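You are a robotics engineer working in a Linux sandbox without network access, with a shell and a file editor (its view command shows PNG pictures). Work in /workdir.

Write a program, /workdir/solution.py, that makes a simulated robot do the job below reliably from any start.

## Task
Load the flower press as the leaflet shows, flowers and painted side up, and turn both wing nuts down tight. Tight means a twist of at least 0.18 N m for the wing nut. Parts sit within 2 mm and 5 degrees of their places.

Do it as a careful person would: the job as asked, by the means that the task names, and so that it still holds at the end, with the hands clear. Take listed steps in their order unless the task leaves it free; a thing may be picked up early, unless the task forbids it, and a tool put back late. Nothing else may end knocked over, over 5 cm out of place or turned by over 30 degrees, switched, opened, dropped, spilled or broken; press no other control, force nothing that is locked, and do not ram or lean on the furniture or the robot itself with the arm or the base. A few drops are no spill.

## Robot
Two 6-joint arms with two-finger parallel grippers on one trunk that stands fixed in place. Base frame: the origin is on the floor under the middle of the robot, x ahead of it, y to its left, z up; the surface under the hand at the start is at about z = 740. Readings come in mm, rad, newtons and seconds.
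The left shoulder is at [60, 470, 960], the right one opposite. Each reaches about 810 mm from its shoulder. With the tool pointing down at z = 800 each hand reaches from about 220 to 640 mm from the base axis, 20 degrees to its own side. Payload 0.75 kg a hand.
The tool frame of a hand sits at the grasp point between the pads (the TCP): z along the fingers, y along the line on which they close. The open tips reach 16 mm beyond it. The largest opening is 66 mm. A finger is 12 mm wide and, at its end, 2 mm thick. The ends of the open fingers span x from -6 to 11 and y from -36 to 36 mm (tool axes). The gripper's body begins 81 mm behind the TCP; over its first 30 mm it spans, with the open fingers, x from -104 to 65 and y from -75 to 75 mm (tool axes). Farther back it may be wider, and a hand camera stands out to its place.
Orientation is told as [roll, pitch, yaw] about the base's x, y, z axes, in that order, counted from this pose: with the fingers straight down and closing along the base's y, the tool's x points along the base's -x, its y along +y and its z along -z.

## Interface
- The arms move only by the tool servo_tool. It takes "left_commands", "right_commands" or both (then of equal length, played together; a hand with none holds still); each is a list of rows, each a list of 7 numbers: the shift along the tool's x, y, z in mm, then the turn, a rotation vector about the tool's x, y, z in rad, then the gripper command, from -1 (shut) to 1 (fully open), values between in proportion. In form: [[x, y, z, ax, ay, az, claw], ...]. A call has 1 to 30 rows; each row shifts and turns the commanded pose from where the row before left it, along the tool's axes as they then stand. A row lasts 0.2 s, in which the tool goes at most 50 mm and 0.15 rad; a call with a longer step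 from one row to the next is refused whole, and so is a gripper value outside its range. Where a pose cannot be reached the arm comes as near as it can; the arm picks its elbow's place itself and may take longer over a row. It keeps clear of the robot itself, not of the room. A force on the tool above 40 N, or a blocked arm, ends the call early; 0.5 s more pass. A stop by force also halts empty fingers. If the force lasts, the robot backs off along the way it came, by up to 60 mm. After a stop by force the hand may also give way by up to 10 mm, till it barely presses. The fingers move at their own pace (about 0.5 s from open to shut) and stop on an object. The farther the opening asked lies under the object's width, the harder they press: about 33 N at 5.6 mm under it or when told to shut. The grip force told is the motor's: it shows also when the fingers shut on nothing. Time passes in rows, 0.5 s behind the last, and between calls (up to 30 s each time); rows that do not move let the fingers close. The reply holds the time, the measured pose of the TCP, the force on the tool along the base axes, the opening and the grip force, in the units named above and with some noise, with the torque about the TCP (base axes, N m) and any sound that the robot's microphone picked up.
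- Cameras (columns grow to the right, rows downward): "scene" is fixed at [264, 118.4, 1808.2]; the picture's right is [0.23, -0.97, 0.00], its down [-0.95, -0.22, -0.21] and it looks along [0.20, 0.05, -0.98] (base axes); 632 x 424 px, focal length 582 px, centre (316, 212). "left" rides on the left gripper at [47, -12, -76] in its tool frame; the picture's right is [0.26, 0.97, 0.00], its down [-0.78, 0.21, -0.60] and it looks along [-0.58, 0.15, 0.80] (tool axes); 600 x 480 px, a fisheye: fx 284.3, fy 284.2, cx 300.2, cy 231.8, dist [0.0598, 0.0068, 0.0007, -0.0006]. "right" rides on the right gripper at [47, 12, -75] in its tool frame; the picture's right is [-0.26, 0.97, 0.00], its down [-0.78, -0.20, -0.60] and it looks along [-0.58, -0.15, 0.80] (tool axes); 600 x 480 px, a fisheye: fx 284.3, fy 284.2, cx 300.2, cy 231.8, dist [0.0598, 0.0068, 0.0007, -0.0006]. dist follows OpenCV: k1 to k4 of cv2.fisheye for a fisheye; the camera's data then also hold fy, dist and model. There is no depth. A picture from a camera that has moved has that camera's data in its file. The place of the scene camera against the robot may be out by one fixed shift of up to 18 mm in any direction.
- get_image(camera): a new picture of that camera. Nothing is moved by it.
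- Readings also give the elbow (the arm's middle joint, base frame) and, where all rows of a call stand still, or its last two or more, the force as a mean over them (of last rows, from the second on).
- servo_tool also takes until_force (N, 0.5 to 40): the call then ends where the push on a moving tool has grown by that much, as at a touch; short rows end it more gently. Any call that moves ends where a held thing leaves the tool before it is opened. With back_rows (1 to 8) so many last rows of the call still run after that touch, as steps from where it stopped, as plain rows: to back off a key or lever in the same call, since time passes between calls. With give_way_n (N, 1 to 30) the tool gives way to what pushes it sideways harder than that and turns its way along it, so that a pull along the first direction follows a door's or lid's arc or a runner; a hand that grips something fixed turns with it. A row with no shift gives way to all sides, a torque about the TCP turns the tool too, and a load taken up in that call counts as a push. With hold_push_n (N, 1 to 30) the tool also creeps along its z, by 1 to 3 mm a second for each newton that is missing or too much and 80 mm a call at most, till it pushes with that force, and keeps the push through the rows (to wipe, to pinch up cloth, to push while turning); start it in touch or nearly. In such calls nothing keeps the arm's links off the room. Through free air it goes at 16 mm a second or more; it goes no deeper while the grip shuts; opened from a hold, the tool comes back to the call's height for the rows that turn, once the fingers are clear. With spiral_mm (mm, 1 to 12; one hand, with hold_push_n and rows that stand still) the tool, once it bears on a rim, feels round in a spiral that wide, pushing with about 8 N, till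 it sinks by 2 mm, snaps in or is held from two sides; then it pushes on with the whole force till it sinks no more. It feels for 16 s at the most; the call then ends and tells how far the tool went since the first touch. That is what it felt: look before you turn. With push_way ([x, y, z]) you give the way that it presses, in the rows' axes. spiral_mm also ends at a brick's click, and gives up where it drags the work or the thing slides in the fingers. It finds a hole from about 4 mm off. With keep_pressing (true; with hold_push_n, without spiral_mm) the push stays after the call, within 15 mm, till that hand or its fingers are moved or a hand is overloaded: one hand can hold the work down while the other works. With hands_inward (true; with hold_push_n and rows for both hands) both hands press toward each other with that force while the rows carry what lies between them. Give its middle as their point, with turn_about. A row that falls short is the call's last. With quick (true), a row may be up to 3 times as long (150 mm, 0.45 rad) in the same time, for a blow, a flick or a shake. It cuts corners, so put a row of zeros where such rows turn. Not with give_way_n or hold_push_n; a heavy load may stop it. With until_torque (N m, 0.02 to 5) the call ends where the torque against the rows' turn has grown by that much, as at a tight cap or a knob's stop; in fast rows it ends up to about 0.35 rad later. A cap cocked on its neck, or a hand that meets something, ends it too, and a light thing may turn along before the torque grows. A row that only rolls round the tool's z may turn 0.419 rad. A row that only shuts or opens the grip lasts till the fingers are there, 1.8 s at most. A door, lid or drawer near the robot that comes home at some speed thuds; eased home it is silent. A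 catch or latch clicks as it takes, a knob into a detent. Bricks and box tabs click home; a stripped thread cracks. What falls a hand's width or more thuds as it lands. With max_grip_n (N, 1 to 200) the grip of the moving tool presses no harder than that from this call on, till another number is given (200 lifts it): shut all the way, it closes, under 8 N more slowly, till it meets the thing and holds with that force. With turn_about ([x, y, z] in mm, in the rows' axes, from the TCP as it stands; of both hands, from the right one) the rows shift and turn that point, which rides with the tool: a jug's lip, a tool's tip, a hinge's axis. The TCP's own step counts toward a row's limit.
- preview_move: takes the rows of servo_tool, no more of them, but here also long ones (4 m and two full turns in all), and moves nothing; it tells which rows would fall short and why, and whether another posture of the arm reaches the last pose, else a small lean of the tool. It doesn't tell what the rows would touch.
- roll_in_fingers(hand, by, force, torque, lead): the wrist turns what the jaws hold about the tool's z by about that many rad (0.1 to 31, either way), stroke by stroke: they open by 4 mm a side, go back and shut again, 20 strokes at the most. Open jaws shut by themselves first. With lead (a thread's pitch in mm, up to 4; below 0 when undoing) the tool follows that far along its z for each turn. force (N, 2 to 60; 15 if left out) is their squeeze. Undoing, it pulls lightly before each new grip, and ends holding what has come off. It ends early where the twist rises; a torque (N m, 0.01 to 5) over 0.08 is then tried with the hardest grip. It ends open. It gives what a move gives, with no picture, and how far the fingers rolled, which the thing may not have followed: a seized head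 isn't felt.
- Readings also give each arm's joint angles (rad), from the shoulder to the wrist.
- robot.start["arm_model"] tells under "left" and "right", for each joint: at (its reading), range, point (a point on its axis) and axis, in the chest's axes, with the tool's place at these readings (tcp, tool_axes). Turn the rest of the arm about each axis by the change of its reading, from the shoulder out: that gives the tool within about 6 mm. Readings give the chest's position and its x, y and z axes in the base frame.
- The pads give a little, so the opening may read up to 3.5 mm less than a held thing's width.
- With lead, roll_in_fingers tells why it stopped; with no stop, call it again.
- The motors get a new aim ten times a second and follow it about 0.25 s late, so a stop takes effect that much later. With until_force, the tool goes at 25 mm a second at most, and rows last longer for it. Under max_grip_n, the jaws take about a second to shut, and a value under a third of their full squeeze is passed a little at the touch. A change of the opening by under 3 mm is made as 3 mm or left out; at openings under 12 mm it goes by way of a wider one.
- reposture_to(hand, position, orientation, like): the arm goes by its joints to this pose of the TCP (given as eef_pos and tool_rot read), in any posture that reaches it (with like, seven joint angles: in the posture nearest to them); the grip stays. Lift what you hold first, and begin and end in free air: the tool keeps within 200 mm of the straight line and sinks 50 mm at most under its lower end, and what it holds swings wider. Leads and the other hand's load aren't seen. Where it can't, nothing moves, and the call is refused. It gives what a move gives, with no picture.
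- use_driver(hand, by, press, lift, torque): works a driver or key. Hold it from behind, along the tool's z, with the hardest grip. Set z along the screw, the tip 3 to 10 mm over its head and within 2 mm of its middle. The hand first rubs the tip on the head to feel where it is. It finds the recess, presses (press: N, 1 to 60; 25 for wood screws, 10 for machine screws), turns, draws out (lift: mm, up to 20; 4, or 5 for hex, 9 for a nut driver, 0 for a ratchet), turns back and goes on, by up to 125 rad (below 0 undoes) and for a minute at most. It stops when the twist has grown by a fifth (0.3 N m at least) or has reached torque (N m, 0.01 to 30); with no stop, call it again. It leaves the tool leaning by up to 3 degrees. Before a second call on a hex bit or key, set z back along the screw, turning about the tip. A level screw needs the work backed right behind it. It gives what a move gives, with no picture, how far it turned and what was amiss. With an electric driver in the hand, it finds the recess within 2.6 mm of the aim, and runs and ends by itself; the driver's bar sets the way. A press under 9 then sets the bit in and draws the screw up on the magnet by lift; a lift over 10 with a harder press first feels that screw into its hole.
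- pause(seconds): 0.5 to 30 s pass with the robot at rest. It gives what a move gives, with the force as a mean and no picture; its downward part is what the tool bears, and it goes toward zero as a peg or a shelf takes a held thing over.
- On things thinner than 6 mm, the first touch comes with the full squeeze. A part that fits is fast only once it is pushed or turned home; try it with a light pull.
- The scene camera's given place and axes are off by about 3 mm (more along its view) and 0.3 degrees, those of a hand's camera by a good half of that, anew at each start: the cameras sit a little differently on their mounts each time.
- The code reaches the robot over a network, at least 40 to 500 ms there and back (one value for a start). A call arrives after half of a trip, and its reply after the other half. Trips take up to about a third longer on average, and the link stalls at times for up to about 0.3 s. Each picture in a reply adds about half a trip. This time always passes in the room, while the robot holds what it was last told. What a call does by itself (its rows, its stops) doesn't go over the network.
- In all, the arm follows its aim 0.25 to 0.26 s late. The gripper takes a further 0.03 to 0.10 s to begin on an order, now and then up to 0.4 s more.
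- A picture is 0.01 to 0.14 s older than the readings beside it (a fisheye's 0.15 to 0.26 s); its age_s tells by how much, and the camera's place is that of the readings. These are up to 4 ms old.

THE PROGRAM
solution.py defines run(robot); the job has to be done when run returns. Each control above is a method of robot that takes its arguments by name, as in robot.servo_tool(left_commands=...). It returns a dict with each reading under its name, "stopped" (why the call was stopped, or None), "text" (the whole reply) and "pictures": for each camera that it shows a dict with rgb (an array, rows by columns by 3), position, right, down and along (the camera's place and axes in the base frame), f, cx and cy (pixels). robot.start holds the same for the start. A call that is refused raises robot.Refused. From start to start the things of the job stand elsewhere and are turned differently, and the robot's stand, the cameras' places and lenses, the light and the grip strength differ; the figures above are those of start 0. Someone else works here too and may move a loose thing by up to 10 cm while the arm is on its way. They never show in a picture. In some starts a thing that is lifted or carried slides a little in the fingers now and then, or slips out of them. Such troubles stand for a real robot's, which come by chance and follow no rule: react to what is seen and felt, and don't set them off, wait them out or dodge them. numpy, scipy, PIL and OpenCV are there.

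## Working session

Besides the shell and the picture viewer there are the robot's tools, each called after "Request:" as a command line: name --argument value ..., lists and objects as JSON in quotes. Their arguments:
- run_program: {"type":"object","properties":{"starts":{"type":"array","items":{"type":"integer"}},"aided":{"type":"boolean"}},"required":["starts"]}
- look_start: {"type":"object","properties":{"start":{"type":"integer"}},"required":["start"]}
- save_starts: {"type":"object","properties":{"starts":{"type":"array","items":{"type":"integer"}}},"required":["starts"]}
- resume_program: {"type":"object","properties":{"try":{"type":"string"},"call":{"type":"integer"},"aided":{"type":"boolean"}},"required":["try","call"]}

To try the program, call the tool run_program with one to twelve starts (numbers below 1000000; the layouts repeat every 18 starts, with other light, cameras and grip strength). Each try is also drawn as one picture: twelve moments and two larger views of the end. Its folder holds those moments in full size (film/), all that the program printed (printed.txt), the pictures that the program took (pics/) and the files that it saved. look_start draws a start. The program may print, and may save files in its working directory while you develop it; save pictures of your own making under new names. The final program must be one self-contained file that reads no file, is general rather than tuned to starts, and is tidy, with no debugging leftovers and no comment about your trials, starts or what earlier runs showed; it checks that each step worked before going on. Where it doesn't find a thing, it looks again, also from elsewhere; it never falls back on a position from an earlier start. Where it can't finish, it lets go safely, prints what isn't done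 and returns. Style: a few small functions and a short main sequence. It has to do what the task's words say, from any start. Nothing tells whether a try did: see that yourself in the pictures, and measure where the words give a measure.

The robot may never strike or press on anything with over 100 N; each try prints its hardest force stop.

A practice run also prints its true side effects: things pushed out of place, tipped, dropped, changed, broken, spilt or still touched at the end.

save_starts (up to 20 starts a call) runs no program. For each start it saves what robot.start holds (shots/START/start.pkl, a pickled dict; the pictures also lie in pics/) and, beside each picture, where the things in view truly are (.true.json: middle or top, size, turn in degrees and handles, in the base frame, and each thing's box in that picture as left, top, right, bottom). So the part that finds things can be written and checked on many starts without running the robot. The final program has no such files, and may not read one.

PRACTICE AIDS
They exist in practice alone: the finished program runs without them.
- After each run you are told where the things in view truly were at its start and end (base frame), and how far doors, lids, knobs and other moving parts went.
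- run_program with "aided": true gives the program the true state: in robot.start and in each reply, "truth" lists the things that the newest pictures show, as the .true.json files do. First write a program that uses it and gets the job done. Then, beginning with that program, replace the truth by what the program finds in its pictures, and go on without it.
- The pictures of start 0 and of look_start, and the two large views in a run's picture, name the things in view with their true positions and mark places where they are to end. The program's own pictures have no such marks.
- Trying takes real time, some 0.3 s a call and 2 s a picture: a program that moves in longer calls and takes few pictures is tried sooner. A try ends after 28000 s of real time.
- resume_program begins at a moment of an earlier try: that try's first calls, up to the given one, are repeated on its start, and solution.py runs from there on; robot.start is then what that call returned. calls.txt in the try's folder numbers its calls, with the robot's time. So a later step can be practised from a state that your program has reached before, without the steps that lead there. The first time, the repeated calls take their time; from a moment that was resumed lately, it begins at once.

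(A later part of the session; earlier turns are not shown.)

Request:
run_program --starts '[182,186,191,180,181,183,185,187,189,193,195,197]' --aided true

```text
start 182: the program ran to its end; ended at 752 s after 270 calls; force stops 0; side effects: none; picture: runs/036_start182/film.png
truly, at the start (base frame, mm): press base middle [603.0, 96.0, 771.0], turned -102.0 degrees; cardboard pad middle [559.0, 289.0, 756.0], turned -10.0 degrees; daisy blotter middle [587.0, -151.0, 755.0], turned 7.0 degrees; cardboard pad middle [601.0, -235.0, 756.0], turned 6.0 degrees; violet blotter middle [610.0, 539.0, 755.0], turned -10.0 degrees; cardboard pad middle [576.0, 372.0, 756.0], turned -11.0 degrees; fern blotter middle [574.0, -67.0, 755.0], turned 8.0 degrees; cardboard pad middle [593.0, 456.0, 756.0], turned -13.0 degrees; painted board middle [436.0, -380.0, 746.0], turned -95.0 degrees; washer middle [498.0, 137.0, 755.0], turned -109.0 degrees; washer middle [377.0, 124.0, 755.0], turned -73.0 degrees; wing nut middle [514.0, 12.0, 747.0], turned 146.0 degrees; wing nut middle [266.0, 186.0, 747.0], turned 174.0 degrees; washer rest middle [384.0, 103.0, 747.0], turned -73.0 degrees; washer rest middle [506.0, 157.0, 747.0], turned -109.0 degrees; drying rest middle [584.0, 413.0, 747.0], turned -102.0 degrees
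truly, at the end (base frame, mm): press base middle [282.0, 0.0, 771.0], turned -89.0 degrees; cardboard pad middle [559.0, 289.0, 756.0], turned -10.0 degrees; daisy blotter middle [587.0, -151.0, 755.0], turned 7.0 degrees; cardboard pad middle [601.0, -235.0, 756.0], turned 6.0 degrees; violet blotter middle [610.0, 539.0, 755.0], turned -10.0 degrees; cardboard pad middle [576.0, 372.0, 756.0], turned -11.0 degrees; fern blotter middle [574.0, -67.0, 755.0], turned 8.0 degrees; cardboard pad middle [593.0, 456.0, 756.0], turned -13.0 degrees; painted board middle [436.0, -380.0, 746.0], turned -95.0 degrees; washer middle [498.0, 137.0, 755.0], turned -109.0 degrees; washer middle [377.0, 124.0, 755.0], turned -73.0 degrees; wing nut middle [381.0, -144.0, 749.0], turned 162.0 degrees; wing nut middle [284.0, -180.0, 749.0], turned 7.0 degrees; washer rest middle [384.0, 103.0, 747.0], turned -73.0 degrees; washer rest middle [506.0, 157.0, 747.0], turned -109.0 degrees; drying rest middle [584.0, 413.0, 747.0], turned -102.0 degrees
Trouble: the nut did not come up.
EXCEPTION, see notes

start 186: the program ran to its end; ended at 869 s after 370 calls; force stops 0; side effects: none; picture: runs/036_start186/film.png
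truly, at the start (base frame, mm): press base middle [615.0, 98.0, 771.0], turned -138.0 degrees; cardboard pad middle [506.0, 333.0, 756.0], turned -14.0 degrees; daisy blotter middle [561.0, -158.0, 755.0], turned -7.0 degrees; cardboard pad middle [554.0, -243.0, 756.0], turned -8.0 degrees; violet blotter middle [577.0, 578.0, 755.0], turned -14.0 degrees; cardboard pad middle [530.0, 415.0, 756.0], turned -15.0 degrees; fern blotter middle [568.0, -74.0, 755.0], turned -6.0 degrees; cardboard pad middle [553.0, 497.0, 756.0], turned -17.0 degrees; painted board middle [530.0, -357.0, 758.0], turned -123.0 degrees; washer middle [481.0, 147.0, 755.0], turned -94.0 degrees; washer middle [457.0, 49.0, 755.0], turned -85.0 degrees; wing nut middle [408.0, 95.0, 747.0], turned 90.0 degrees; wing nut middle [386.0, 4.0, 747.0], turned 156.0 degrees; washer rest middle [459.0, 27.0, 747.0], turned -85.0 degrees; drying rest middle [557.0, -200.0, 747.0], turned -95.0 degrees; washer rest middle [483.0, 169.0, 747.0], turned -94.0 degrees
truly, at the end (base frame, mm): press base middle [276.0, 2.0, 771.0], turned -91.0 degrees; cardboard pad middle [506.0, 333.0, 756.0], turned -14.0 degrees; daisy blotter middle [561.0, -158.0, 755.0], turned -7.0 degrees; cardboard pad middle [554.0, -243.0, 756.0], turned -8.0 degrees; violet blotter middle [577.0, 578.0, 755.0], turned -14.0 degrees; cardboard pad middle [530.0, 415.0, 756.0], turned -15.0 degrees; fern blotter middle [568.0, -74.0, 755.0], turned -6.0 degrees; cardboard pad middle [553.0, 497.0, 756.0], turned -17.0 degrees; painted board middle [530.0, -357.0, 758.0], turned -123.0 degrees; washer middle [481.0, 147.0, 755.0], turned -94.0 degrees; washer middle [457.0, 49.0, 755.0], turned -85.0 degrees; wing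 nut middle [281.0, -176.0, 749.0], turned -1.0 degrees; wing nut middle [384.0, -134.0, 749.0], turned -1.0 degrees; washer rest middle [459.0, 27.0, 747.0], turned -85.0 degrees; washer rest middle [483.0, 169.0, 747.0], turned -94.0 degrees; drying rest middle [557.0, -200.0, 747.0], turned -95.0 degrees
Trouble: the base is not in the fingers.
Trouble: the base is not in the fingers.
EXCEPTION, see notes

start 191: the program ran to its end; ended at 522 s after 185 calls; force stops 0; side effects: none; picture: runs/036_start191/film.png
truly, at the start (base frame, mm): press base middle [329.0, 298.0, 771.0], turned -89.0 degrees; cardboard pad middle [561.0, 249.0, 756.0], turned 8.0 degrees; daisy blotter middle [546.0, -99.0, 755.0], turned -4.0 degrees; cardboard pad middle [543.0, -184.0, 756.0], turned -5.0 degrees; violet blotter middle [534.0, 503.0, 755.0], turned 8.0 degrees; cardboard pad middle [552.0, 334.0, 756.0], turned 7.0 degrees; fern blotter middle [549.0, -14.0, 755.0], turned -3.0 degrees; cardboard pad middle [543.0, 418.0, 756.0], turned 5.0 degrees; painted board middle [434.0, -307.0, 755.0], turned -6.0 degrees; washer middle [422.0, 236.0, 755.0], turned -73.0 degrees; washer middle [416.0, 89.0, 755.0], turned -91.0 degrees; wing nut middle [405.0, -62.0, 747.0], turned 21.0 degrees; wing nut middle [559.0, 54.0, 747.0], turned -173.0 degrees; washer rest middle [415.0, 257.0, 747.0], turned -73.0 degrees; washer rest middle [416.0, 67.0, 747.0], turned -91.0 degrees; drying rest middle [548.0, 375.0, 747.0], turned -84.0 degrees
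truly, at the end (base frame, mm): press base middle [284.0, -7.0, 771.0], turned -87.0 degrees; cardboard pad middle [561.0, 249.0, 756.0], turned 8.0 degrees; daisy blotter middle [546.0, -99.0, 755.0], turned -4.0 degrees; cardboard pad middle [543.0, -184.0, 756.0], turned -5.0 degrees; violet blotter middle [534.0, 503.0, 755.0], turned 8.0 degrees; cardboard pad middle [552.0, 334.0, 756.0], turned 7.0 degrees; fern blotter middle [549.0, -14.0, 755.0], turned -3.0 degrees; cardboard pad middle [543.0, 418.0, 756.0], turned 5.0 degrees; painted board middle [434.0, -307.0, 755.0], turned -6.0 degrees; washer middle [422.0, 236.0, 755.0], turned -73.0 degrees; washer middle [416.0, 89.0, 755.0], turned -91.0 degrees; wing nut middle [285.0, -226.0, 749.0], turned 180.0 degrees; wing nut middle [361.0, -164.0, 749.0], turned 0.0 degrees; washer rest middle [416.0, 67.0, 747.0], turned -91.0 degrees; drying rest middle [545.0, -141.0, 747.0], turned -92.0 degrees; drying rest middle [548.0, 375.0, 747.0], turned -84.0 degrees
EXCEPTION, see notes

start 180: the program ran to its end; ended at 1825 s after 848 calls; force stops 0; side effects: none; picture: runs/036_start180/film.png
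truly, at the start (base frame, mm): press base middle [584.0, 164.0, 771.0], turned 34.0 degrees; cardboard pad middle [456.0, 318.0, 756.0], turned 6.0 degrees; daisy blotter middle [526.0, -84.0, 755.0], turned -1.0 degrees; cardboard pad middle [527.0, -169.0, 756.0], turned -2.0 degrees; violet blotter middle [437.0, 572.0, 755.0], turned 6.0 degrees; cardboard pad middle [450.0, 403.0, 756.0], turned 5.0 degrees; fern blotter middle [526.0, 1.0, 755.0], turned 0.0 degrees; cardboard pad middle [444.0, 487.0, 756.0], turned 3.0 degrees; painted board middle [408.0, -216.0, 754.0], turned 172.0 degrees; washer middle [438.0, 198.0, 755.0], turned -88.0 degrees; washer middle [343.0, 98.0, 755.0], turned -95.0 degrees; wing nut middle [428.0, 77.0, 747.0], turned 176.0 degrees; wing nut middle [306.0, -7.0, 747.0], turned 52.0 degrees; washer rest middle [341.0, 76.0, 747.0], turned -95.0 degrees; drying rest middle [527.0, -126.0, 747.0], turned -89.0 degrees; washer rest middle [437.0, 220.0, 747.0], turned -88.0 degrees
truly, at the end (base frame, mm): press base middle [254.0, 5.0, 771.0], turned 88.0 degrees; cardboard pad middle [253.0, 6.0, 776.0], turned -92.0 degrees; daisy blotter middle [254.0, 4.0, 759.0], turned 88.0 degrees; cardboard pad middle [254.0, 5.0, 769.0], turned 87.0 degrees; violet blotter middle [254.0, 5.0, 766.0], turned -92.0 degrees; cardboard pad middle [254.0, 6.0, 756.0], turned -92.0 degrees; fern blotter middle [253.0, 6.0, 773.0], turned -92.0 degrees; cardboard pad middle [254.0, 6.0, 763.0], turned -92.0 degrees; painted board middle [254.0, 5.0, 784.0], turned -92.0 degrees; washer middle [252.0, -64.0, 791.0], turned 180.0 degrees; washer middle [256.0, 76.0, 791.0], turned 132.0 degrees; wing nut middle [252.0, -65.0, 807.0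], turned -167.0 degrees; wing nut middle [256.0, 75.0, 807.0], turned 63.0 degrees; drying rest middle [448.0, 445.0, 747.0], turned -86.0 degrees; washer rest middle [437.0, 220.0, 747.0], turned -88.0 degrees
Trouble: dropped on purpose.
Trouble: the fingers missed the washer.
Trouble: dropped on purpose.
Not done: turn a wing nut down; turn a wing nut down; tighten a wing nut; tighten a wing nut.

start 181: the program ran to its end; ended at 2091 s after 936 calls; force stops 1, the hardest at 48 N; side effects: none; picture: runs/036_start181/film.png
truly, at the start (base frame, mm): press base middle [523.0, 31.0, 771.0], turned -143.0 degrees; cardboard pad middle [551.0, 264.0, 756.0], turned 20.0 degrees; daisy blotter middle [523.0, -222.0, 755.0], turned -8.0 degrees; cardboard pad middle [514.0, -307.0, 756.0], turned -9.0 degrees; violet blotter middle [473.0, 507.0, 755.0], turned 20.0 degrees; cardboard pad middle [525.0, 345.0, 756.0], turned 19.0 degrees; fern blotter middle [531.0, -137.0, 755.0], turned -7.0 degrees; cardboard pad middle [499.0, 426.0, 756.0], turned 17.0 degrees; painted board middle [513.0, -486.0, 754.0], turned -103.0 degrees; washer middle [390.0, 104.0, 755.0], turned -93.0 degrees; washer middle [387.0, 9.0, 755.0], turned -91.0 degrees; wing nut middle [293.0, 60.0, 747.0], turned -63.0 degrees; wing nut middle [343.0, -92.0, 747.0], turned -23.0 degrees; washer rest middle [392.0, 126.0, 747.0], turned -93.0 degrees; washer rest middle [386.0, -13.0, 747.0], turned -91.0 degrees; drying rest middle [519.0, -264.0, 747.0], turned -96.0 degrees
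truly, at the end (base frame, mm): press base middle [280.0, -31.0, 771.0], turned -90.0 degrees; cardboard pad middle [279.0, -31.0, 776.0], turned -91.0 degrees; daisy blotter middle [279.0, -32.0, 759.0], turned 89.0 degrees; cardboard pad middle [279.0, -31.0, 763.0], turned 89.0 degrees; violet blotter middle [279.0, -30.0, 766.0], turned -91.0 degrees; cardboard pad middle [279.0, -31.0, 756.0], turned -91.0 degrees; fern blotter middle [279.0, -32.0, 773.0], turned 89.0 degrees; cardboard pad middle [279.0, -31.0, 769.0], turned -91.0 degrees; painted board middle [279.0, -32.0, 784.0], turned 90.0 degrees; washer middle [279.0, -101.0, 791.0], turned 177.0 degrees; washer middle [281.0, 39.0, 791.0], turned -158.0 degrees; wing nut middle [279.0, -101.0, 807.0], turned 12.0 degrees; wing nut middle [280.0, 39.0, 807.0], turned 63.0 degrees; drying rest middle [512.0, 385.0, 747.0], turned -72.0 degrees; drying rest middle [519.0, -264.0, 747.0], turned -96.0 degrees; washer rest middle [392.0, 126.0, 747.0], turned -93.0 degrees
Trouble: the hand was stopped on its way to the nut.
Trouble: dropped on purpose.
Trouble: dropped on purpose.
Trouble: the hand was stopped on its way to the nut.
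Not done: turn a wing nut down; turn a wing nut down; tighten a wing nut; tighten a wing nut.

start 183: the program ran to its end; ended at 3460 s after 1505 calls; force stops 0; side effects: none; picture: runs/036_start183/film.png
truly, at the start (base frame, mm): press base middle [552.0, 28.0, 771.0], turned 5.0 degrees; cardboard pad middle [580.0, 191.0, 756.0], turned 21.0 degrees; daisy blotter middle [567.0, -189.0, 755.0], turned -8.0 degrees; cardboard pad middle [558.0, -273.0, 756.0], turned -7.0 degrees; violet blotter middle [498.0, 432.0, 755.0], turned 21.0 degrees; cardboard pad middle [552.0, 271.0, 756.0], turned 20.0 degrees; fern blotter middle [576.0, -105.0, 755.0], turned -7.0 degrees; cardboard pad middle [525.0, 352.0, 756.0], turned 18.0 degrees; painted board middle [603.0, -342.0, 760.0], turned -176.0 degrees; washer middle [340.0, -30.0, 755.0], turned -73.0 degrees; washer middle [400.0, -24.0, 755.0], turned -90.0 degrees; wing nut middle [393.0, 263.0, 747.0], turned -164.0 degrees; wing nut middle [321.0, 210.0, 747.0], turned 139.0 degrees; washer rest middle [333.0, -9.0, 747.0], turned -73.0 degrees; washer rest middle [400.0, -46.0, 747.0], turned -90.0 degrees; drying rest middle [539.0, 311.0, 747.0], turned -71.0 degrees
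truly, at the end (base frame, mm): press base middle [271.0, 73.0, 771.0], turned -95.0 degrees; cardboard pad middle [271.0, 73.0, 776.0], turned -95.0 degrees; daisy blotter middle [272.0, 73.0, 759.0], turned 85.0 degrees; cardboard pad middle [272.0, 72.0, 763.0], turned 85.0 degrees; violet blotter middle [271.0, 73.0, 766.0], turned -95.0 degrees; cardboard pad middle [272.0, 73.0, 756.0], turned -95.0 degrees; fern blotter middle [270.0, 72.0, 773.0], turned 85.0 degrees; cardboard pad middle [271.0, 74.0, 769.0], turned -95.0 degrees; painted board middle [271.0, 74.0, 784.0], turned -96.0 degrees; washer middle [278.0, 142.0, 791.0], turned 77.0 degrees; wing nut middle [350.0, 159.0, 749.0], turned 69.0 degrees; wing nut middle [265.0, 3.0, 807.0], turned -167.0 degrees; drying rest middle [539.0, 311.0, 747.0], turned -71.0 degrees; drying rest middle [564.0, -231.0, 747.0], turned -96.0 degrees
Trouble: the daisy did not come up.
Trouble: dropped on purpose.
Trouble: found no way to take a washer.
Trouble: dropped on purpose.
Not done: start a wing nut; turn a wing nut down; turn a wing nut down; tighten a wing nut; tighten a wing nut.

start 185: the program ran to its end; ended at 3351 s after 1520 calls; force stops 0; side effects: none; picture: runs/036_start185/film.png
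truly, at the start (base frame, mm): press base middle [493.0, 27.0, 771.0], turned 103.0 degrees; cardboard pad middle [532.0, 181.0, 756.0], turned -8.0 degrees; daisy blotter middle [498.0, -259.0, 755.0], turned -3.0 degrees; cardboard pad middle [497.0, -344.0, 756.0], turned -4.0 degrees; violet blotter middle [577.0, 432.0, 755.0], turned -8.0 degrees; cardboard pad middle [547.0, 265.0, 756.0], turned -9.0 degrees; fern blotter middle [499.0, -174.0, 755.0], turned -2.0 degrees; cardboard pad middle [562.0, 349.0, 756.0], turned -11.0 degrees; painted board middle [426.0, -465.0, 758.0], turned 51.0 degrees; washer middle [371.0, 49.0, 755.0], turned -115.0 degrees; washer middle [389.0, -65.0, 755.0], turned -75.0 degrees; wing nut middle [294.0, 264.0, 747.0], turned 12.0 degrees; wing nut middle [537.0, -99.0, 747.0], turned 92.0 degrees; washer rest middle [381.0, 69.0, 747.0], turned -115.0 degrees; washer rest middle [395.0, -86.0, 747.0], turned -75.0 degrees; drying rest middle [497.0, -301.0, 747.0], turned -91.0 degrees
truly, at the end (base frame, mm): press base middle [282.0, -31.0, 771.0], turned 89.0 degrees; cardboard pad middle [281.0, -30.0, 776.0], turned -90.0 degrees; daisy blotter middle [282.0, -32.0, 759.0], turned 89.0 degrees; cardboard pad middle [281.0, -32.0, 756.0], turned 90.0 degrees; violet blotter middle [281.0, -31.0, 766.0], turned -91.0 degrees; cardboard pad middle [281.0, -30.0, 769.0], turned -91.0 degrees; fern blotter middle [282.0, -31.0, 773.0], turned 90.0 degrees; cardboard pad middle [281.0, -31.0, 763.0], turned -91.0 degrees; painted board middle [282.0, -32.0, 784.0], turned 90.0 degrees; washer middle [281.0, -101.0, 791.0], turned -68.0 degrees; washer middle [283.0, 39.0, 791.0], turned 9.0 degrees; wing nut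 middle [281.0, -101.0, 807.0], turned -173.0 degrees; wing nut middle [298.0, 99.0, 746.0], turned -74.0 degrees; drying rest middle [497.0, -301.0, 747.0], turned -91.0 degrees; drying rest middle [555.0, 306.0, 747.0], turned -100.0 degrees
Trouble: the arm was stopped on its way.
Trouble: the arm was stopped on its way.
Trouble: the pad did not come up.
Trouble: the pad did not come up.
Trouble: dropped on purpose.
Trouble: the washer did not come up.
Trouble: dropped on purpose.
Not done: start a wing nut; turn a wing nut down; turn a wing nut down; tighten a wing nut; tighten a wing nut.

start 187: the program ran to its end; ended at 4249 s after 1775 calls; force stops 0; side effects: none; picture: runs/036_start187/film.png
truly, at the start (base frame, mm): press base middle [364.0, 105.0, 771.0], turned 100.0 degrees; cardboard pad middle [504.0, 311.0, 756.0], turned -14.0 degrees; daisy blotter middle [560.0, -131.0, 755.0], turned 3.0 degrees; cardboard pad middle [567.0, -216.0, 756.0], turned 2.0 degrees; violet blotter middle [573.0, 556.0, 755.0], turned -14.0 degrees; cardboard pad middle [527.0, 393.0, 756.0], turned -15.0 degrees; fern blotter middle [553.0, -46.0, 755.0], turned 4.0 degrees; cardboard pad middle [550.0, 474.0, 756.0], turned -17.0 degrees; painted board middle [639.0, -344.0, 758.0], turned 157.0 degrees; washer middle [586.0, 172.0, 755.0], turned -73.0 degrees; washer middle [465.0, 165.0, 755.0], turned -70.0 degrees; wing nut middle [640.0, 124.0, 747.0], turned -178.0 degrees; wing nut middle [325.0, -41.0, 747.0], turned -149.0 degrees; washer rest middle [473.0, 144.0, 747.0], turned -70.0 degrees; washer rest middle [580.0, 193.0, 747.0], turned -73.0 degrees; drying rest middle [563.0, -173.0, 747.0], turned -85.0 degrees
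truly, at the end (base frame, mm): press base middle [278.0, 2.0, 771.0], turned 90.0 degrees; cardboard pad middle [278.0, 2.0, 776.0], turned -90.0 degrees; daisy blotter middle [278.0, 1.0, 759.0], turned 90.0 degrees; cardboard pad middle [279.0, 3.0, 756.0], turned 90.0 degrees; violet blotter middle [279.0, 3.0, 766.0], turned -90.0 degrees; cardboard pad middle [279.0, 2.0, 763.0], turned -90.0 degrees; fern blotter middle [279.0, 1.0, 773.0], turned 90.0 degrees; cardboard pad middle [279.0, 3.0, 769.0], turned -90.0 degrees; painted board middle [278.0, 1.0, 784.0], turned -90.0 degrees; washer middle [408.0, -8.0, 741.0], turned -179.0 degrees; wing nut middle [266.0, -179.0, 749.0], turned 56.0 degrees; wing nut middle [384.0, -132.0, 749.0], turned -134.0 degrees; drying rest middle [540.0, 436.0, 747.0], turned -106.0 degrees; washer rest middle [473.0, 144.0, 747.0], turned -70.0 degrees; drying rest middle [565.0, -171.0, 747.0], turned -86.0 degrees; washer rest middle [580.0, 193.0, 747.0], turned -73.0 degrees
Trouble: the nut did not come up.
Trouble: the fingers missed the daisy.
Trouble: dropped on purpose.
Trouble: found no way to take a washer.
Not done: put on a washer; start a wing nut; start a wing nut; turn a wing nut down; turn a wing nut down; tighten a wing nut; tighten a wing nut.

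start 189: the program ran to its end; ended at 2807 s after 1255 calls; force stops 0; side effects: none; picture: runs/036_start189/film.png
truly, at the start (base frame, mm): press base middle [466.0, 6.0, 771.0], turned -88.0 degrees; cardboard pad middle [589.0, 221.0, 756.0], turned 22.0 degrees; daisy blotter middle [572.0, -242.0, 755.0], turned 10.0 degrees; cardboard pad middle [590.0, -325.0, 756.0], turned 9.0 degrees; violet blotter middle [500.0, 460.0, 755.0], turned 22.0 degrees; cardboard pad middle [560.0, 301.0, 756.0], turned 21.0 degrees; fern blotter middle [554.0, -159.0, 755.0], turned 11.0 degrees; cardboard pad middle [530.0, 380.0, 756.0], turned 19.0 degrees; painted board middle [356.0, -419.0, 746.0], turned 12.0 degrees; washer middle [349.0, 40.0, 755.0], turned -62.0 degrees; washer middle [361.0, -30.0, 755.0], turned -88.0 degrees; wing nut middle [587.0, -53.0, 747.0], turned -81.0 degrees; wing nut middle [390.0, 131.0, 747.0], turned -7.0 degrees; washer rest middle [339.0, 60.0, 747.0], turned -62.0 degrees; washer rest middle [361.0, -52.0, 747.0], turned -88.0 degrees; drying rest middle [581.0, -283.0, 747.0], turned -78.0 degrees
truly, at the end (base frame, mm): press base middle [276.0, 20.0, 771.0], turned -97.0 degrees; cardboard pad middle [276.0, 20.0, 776.0], turned -97.0 degrees; daisy blotter middle [276.0, 20.0, 759.0], turned 82.0 degrees; cardboard pad middle [276.0, 20.0, 756.0], turned 82.0 degrees; violet blotter middle [277.0, 20.0, 766.0], turned -97.0 degrees; cardboard pad middle [277.0, 20.0, 763.0], turned -97.0 degrees; cardboard pad middle [277.0, 20.0, 769.0], turned -97.0 degrees; painted board middle [277.0, 20.0, 784.0], turned 83.0 degrees; washer middle [267.0, -49.0, 791.0], turned -1.0 degrees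; washer middle [285.0, 89.0, 791.0], turned -126.0 degrees; wing nut middle [267.0, -50.0, 807.0], turned -172.0 degrees; wing nut middle [285.0, 89.0, 807.0], turned -108.0 degrees; drying rest middle [545.0, 340.0, 747.0], turned -70.0 degrees; drying rest middle [581.0, -283.0, 747.0], turned -78.0 degrees
Trouble: dropped on purpose.
Trouble: the fingers missed the washer.
Trouble: dropped on purpose.
Not done: turn a wing nut down; turn a wing nut down; tighten a wing nut; tighten a wing nut.

start 193: the program ran to its end; ended at 3398 s after 1506 calls; force stops 0; side effects: none; picture: runs/036_start193/film.png
truly, at the start (base frame, mm): press base middle [646.0, 124.0, 771.0], turned -100.0 degrees; cardboard pad middle [586.0, 295.0, 756.0], turned -6.0 degrees; daisy blotter middle [572.0, -146.0, 755.0], turned 9.0 degrees; cardboard pad middle [588.0, -230.0, 756.0], turned 8.0 degrees; violet blotter middle [621.0, 548.0, 755.0], turned -6.0 degrees; cardboard pad middle [598.0, 379.0, 756.0], turned -7.0 degrees; fern blotter middle [556.0, -63.0, 755.0], turned 10.0 degrees; cardboard pad middle [609.0, 464.0, 756.0], turned -9.0 degrees; painted board middle [624.0, -436.0, 746.0], turned -157.0 degrees; washer middle [534.0, 101.0, 755.0], turned -108.0 degrees; washer middle [395.0, 105.0, 755.0], turned -63.0 degrees; wing nut middle [414.0, 278.0, 747.0], turned 93.0 degrees; wing nut middle [312.0, 94.0, 747.0], turned 77.0 degrees; washer rest middle [405.0, 85.0, 747.0], turned -63.0 degrees; drying rest middle [580.0, -188.0, 747.0], turned -79.0 degrees; washer rest middle [540.0, 122.0, 747.0], turned -108.0 degrees
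truly, at the end (base frame, mm): press base middle [315.0, -6.0, 771.0], turned -90.0 degrees; cardboard pad middle [315.0, -5.0, 776.0], turned -90.0 degrees; daisy blotter middle [315.0, -6.0, 759.0], turned 90.0 degrees; cardboard pad middle [315.0, -6.0, 763.0], turned 90.0 degrees; violet blotter middle [316.0, -5.0, 766.0], turned -90.0 degrees; cardboard pad middle [315.0, -5.0, 769.0], turned -90.0 degrees; fern blotter middle [315.0, -6.0, 773.0], turned 90.0 degrees; cardboard pad middle [314.0, -5.0, 756.0], turned -90.0 degrees; painted board middle [315.0, -6.0, 784.0], turned -91.0 degrees; washer middle [315.0, 64.0, 791.0], turned 125.0 degrees; washer middle [314.0, -76.0, 791.0], turned 3.0 degrees; wing nut middle [315.0, -76.0, 807.0], turned -172.0 degrees; wing nut middle [404.0, -172.0, 749.0], turned 92.0 degrees; drying rest middle [603.0, 421.0, 747.0], turned -98.0 degrees; drying rest middle [580.0, -188.0, 747.0], turned -79.0 degrees
Trouble: dropped on purpose.
Trouble: the washer is not where it was.
Trouble: dropped on purpose.
Trouble: found no way to take a wing nut.
Trouble: the nut did not come up.
Not done: start a wing nut; turn a wing nut down; turn a wing nut down; tighten a wing nut; tighten a wing nut.

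start 195: the program ran to its end; ended at 3516 s after 1553 calls; force stops 1, the hardest at 59 N; side effects: none; picture: runs/036_start195/film.png
truly, at the start (base frame, mm): press base middle [524.0, 101.0, 771.0], turned 16.0 degrees; cardboard pad middle [494.0, 282.0, 756.0], turned -4.0 degrees; daisy blotter middle [434.0, -136.0, 755.0], turned -20.0 degrees; cardboard pad middle [407.0, -217.0, 756.0], turned -21.0 degrees; violet blotter middle [520.0, 536.0, 755.0], turned -4.0 degrees; cardboard pad middle [503.0, 367.0, 756.0], turned -5.0 degrees; fern blotter middle [461.0, -55.0, 755.0], turned -19.0 degrees; cardboard pad middle [511.0, 451.0, 756.0], turned -7.0 degrees; painted board middle [314.0, -111.0, 746.0], turned 67.0 degrees; washer middle [339.0, 146.0, 755.0], turned -86.0 degrees; washer middle [398.0, 80.0, 755.0], turned -88.0 degrees; wing nut middle [329.0, 367.0, 747.0], turned -119.0 degrees; wing nut middle [412.0, 189.0, 747.0], turned -45.0 degrees; drying rest middle [421.0, -176.0, 747.0], turned -108.0 degrees; washer rest middle [398.0, 58.0, 747.0], turned -88.0 degrees; washer rest middle [338.0, 168.0, 747.0], turned -86.0 degrees
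truly, at the end (base frame, mm): press base middle [284.0, 37.0, 767.0], turned 101.0 degrees; cardboard pad middle [292.0, 40.0, 767.0], turned -79.0 degrees; daisy blotter middle [274.0, 34.0, 767.0], turned 101.0 degrees; cardboard pad middle [270.0, 34.0, 767.0], turned 101.0 degrees; violet blotter middle [281.0, 37.0, 767.0], turned -79.0 degrees; cardboard pad middle [277.0, 37.0, 767.0], turned -79.0 degrees; fern blotter middle [288.0, 37.0, 767.0], turned 101.0 degrees; cardboard pad middle [284.0, 38.0, 767.0], turned -79.0 degrees; painted board middle [301.0, 40.0, 767.0], turned 101.0 degrees; washer middle [320.0, 116.0, 741.0], turned 0.0 degrees; wing nut middle [327.0, 20.0, 749.0], turned -141.0 degrees; wing nut middle [333.0, -24.0, 766.0], turned -78.0 degrees; drying rest middle [508.0, 409.0, 747.0], turned -96.0 degrees; drying rest middle [421.0, -176.0, 747.0], turned -108.0 degrees; washer rest middle [338.0, 168.0, 747.0], turned -86.0 degrees
Trouble: dropped on purpose.
Trouble: dropped on purpose.
Trouble: the hand was stopped on its way to the nut.
Trouble: found no way to take the base.
Trouble: found no way to take the base.
Trouble: found no way to take the base.
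Not done: start a wing nut; turn a wing nut down; turn a wing nut down; tighten a wing nut; tighten a wing nut.

start 197: the program ran to its end; ended at 2547 s after 1024 calls; force stops 3, the hardest at 54 N; side effects: none; picture: runs/036_start197/film.png
truly, at the start (base frame, mm): press base middle [528.0, 77.0, 771.0], turned -84.0 degrees; cardboard pad middle [503.0, 252.0, 756.0], turned 12.0 degrees; daisy blotter middle [398.0, -185.0, 755.0], turned 7.0 degrees; cardboard pad middle [411.0, -269.0, 756.0], turned 6.0 degrees; violet blotter middle [457.0, 502.0, 755.0], turned 12.0 degrees; cardboard pad middle [488.0, 335.0, 756.0], turned 11.0 degrees; fern blotter middle [385.0, -101.0, 755.0], turned 8.0 degrees; cardboard pad middle [472.0, 419.0, 756.0], turned 9.0 degrees; painted board middle [677.0, -396.0, 746.0], turned 139.0 degrees; washer middle [399.0, 80.0, 755.0], turned -98.0 degrees; washer middle [450.0, 24.0, 755.0], turned -93.0 degrees; wing nut middle [617.0, 120.0, 747.0], turned 77.0 degrees; wing nut middle [323.0, -15.0, 747.0], turned -50.0 degrees; washer rest middle [402.0, 102.0, 747.0], turned -98.0 degrees; drying rest middle [404.0, -227.0, 747.0], turned -81.0 degrees; washer rest middle [449.0, 2.0, 747.0], turned -93.0 degrees
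truly, at the end (base frame, mm): press base middle [269.0, 41.0, 771.0], turned -85.0 degrees; cardboard pad middle [503.0, 252.0, 756.0], turned 12.0 degrees; cardboard pad middle [269.0, 40.0, 763.0], turned 96.0 degrees; violet blotter middle [269.0, 40.0, 767.0], turned -84.0 degrees; cardboard pad middle [269.0, 41.0, 756.0], turned -84.0 degrees; fern blotter middle [334.0, -2.0, 741.0], turned 78.0 degrees; cardboard pad middle [285.0, 46.0, 770.0], turned -70.0 degrees; painted board middle [677.0, -396.0, 746.0], turned 139.0 degrees; washer middle [399.0, 80.0, 755.0], turned -97.0 degrees; washer middle [450.0, 24.0, 755.0], turned -93.0 degrees; wing nut middle [617.0, 120.0, 747.0], turned 77.0 degrees; wing nut middle [323.0, 215.0, 749.0], turned 137.0 degrees; drying rest middle [480.0, 376.0, 747.0], turned -80.0 degrees; drying rest middle [415.0, -236.0, 747.0], turned -84.0 degrees; washer rest middle [402.0, 102.0, 747.0], turned -97.0 degrees
Trouble: the arm was stopped on its way.
Trouble: the hand was stopped on its way to the fern.
Trouble: the hand was stopped on its way to the fern.
Trouble: the hand was stopped on its way to the fern.
Trouble: the fingers missed the fern.
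Trouble: the fingers missed the fern.
Trouble: the base is not where it was.
Trouble: found no way to take the fern.
Not done: lay on the fern; lay on the pad; lay on the board; put on a washer; put on a washer; start a wing nut; start a wing nut; turn a wing nut down; turn a wing nut down; tighten a wing nut; tighten a wing nut.
```

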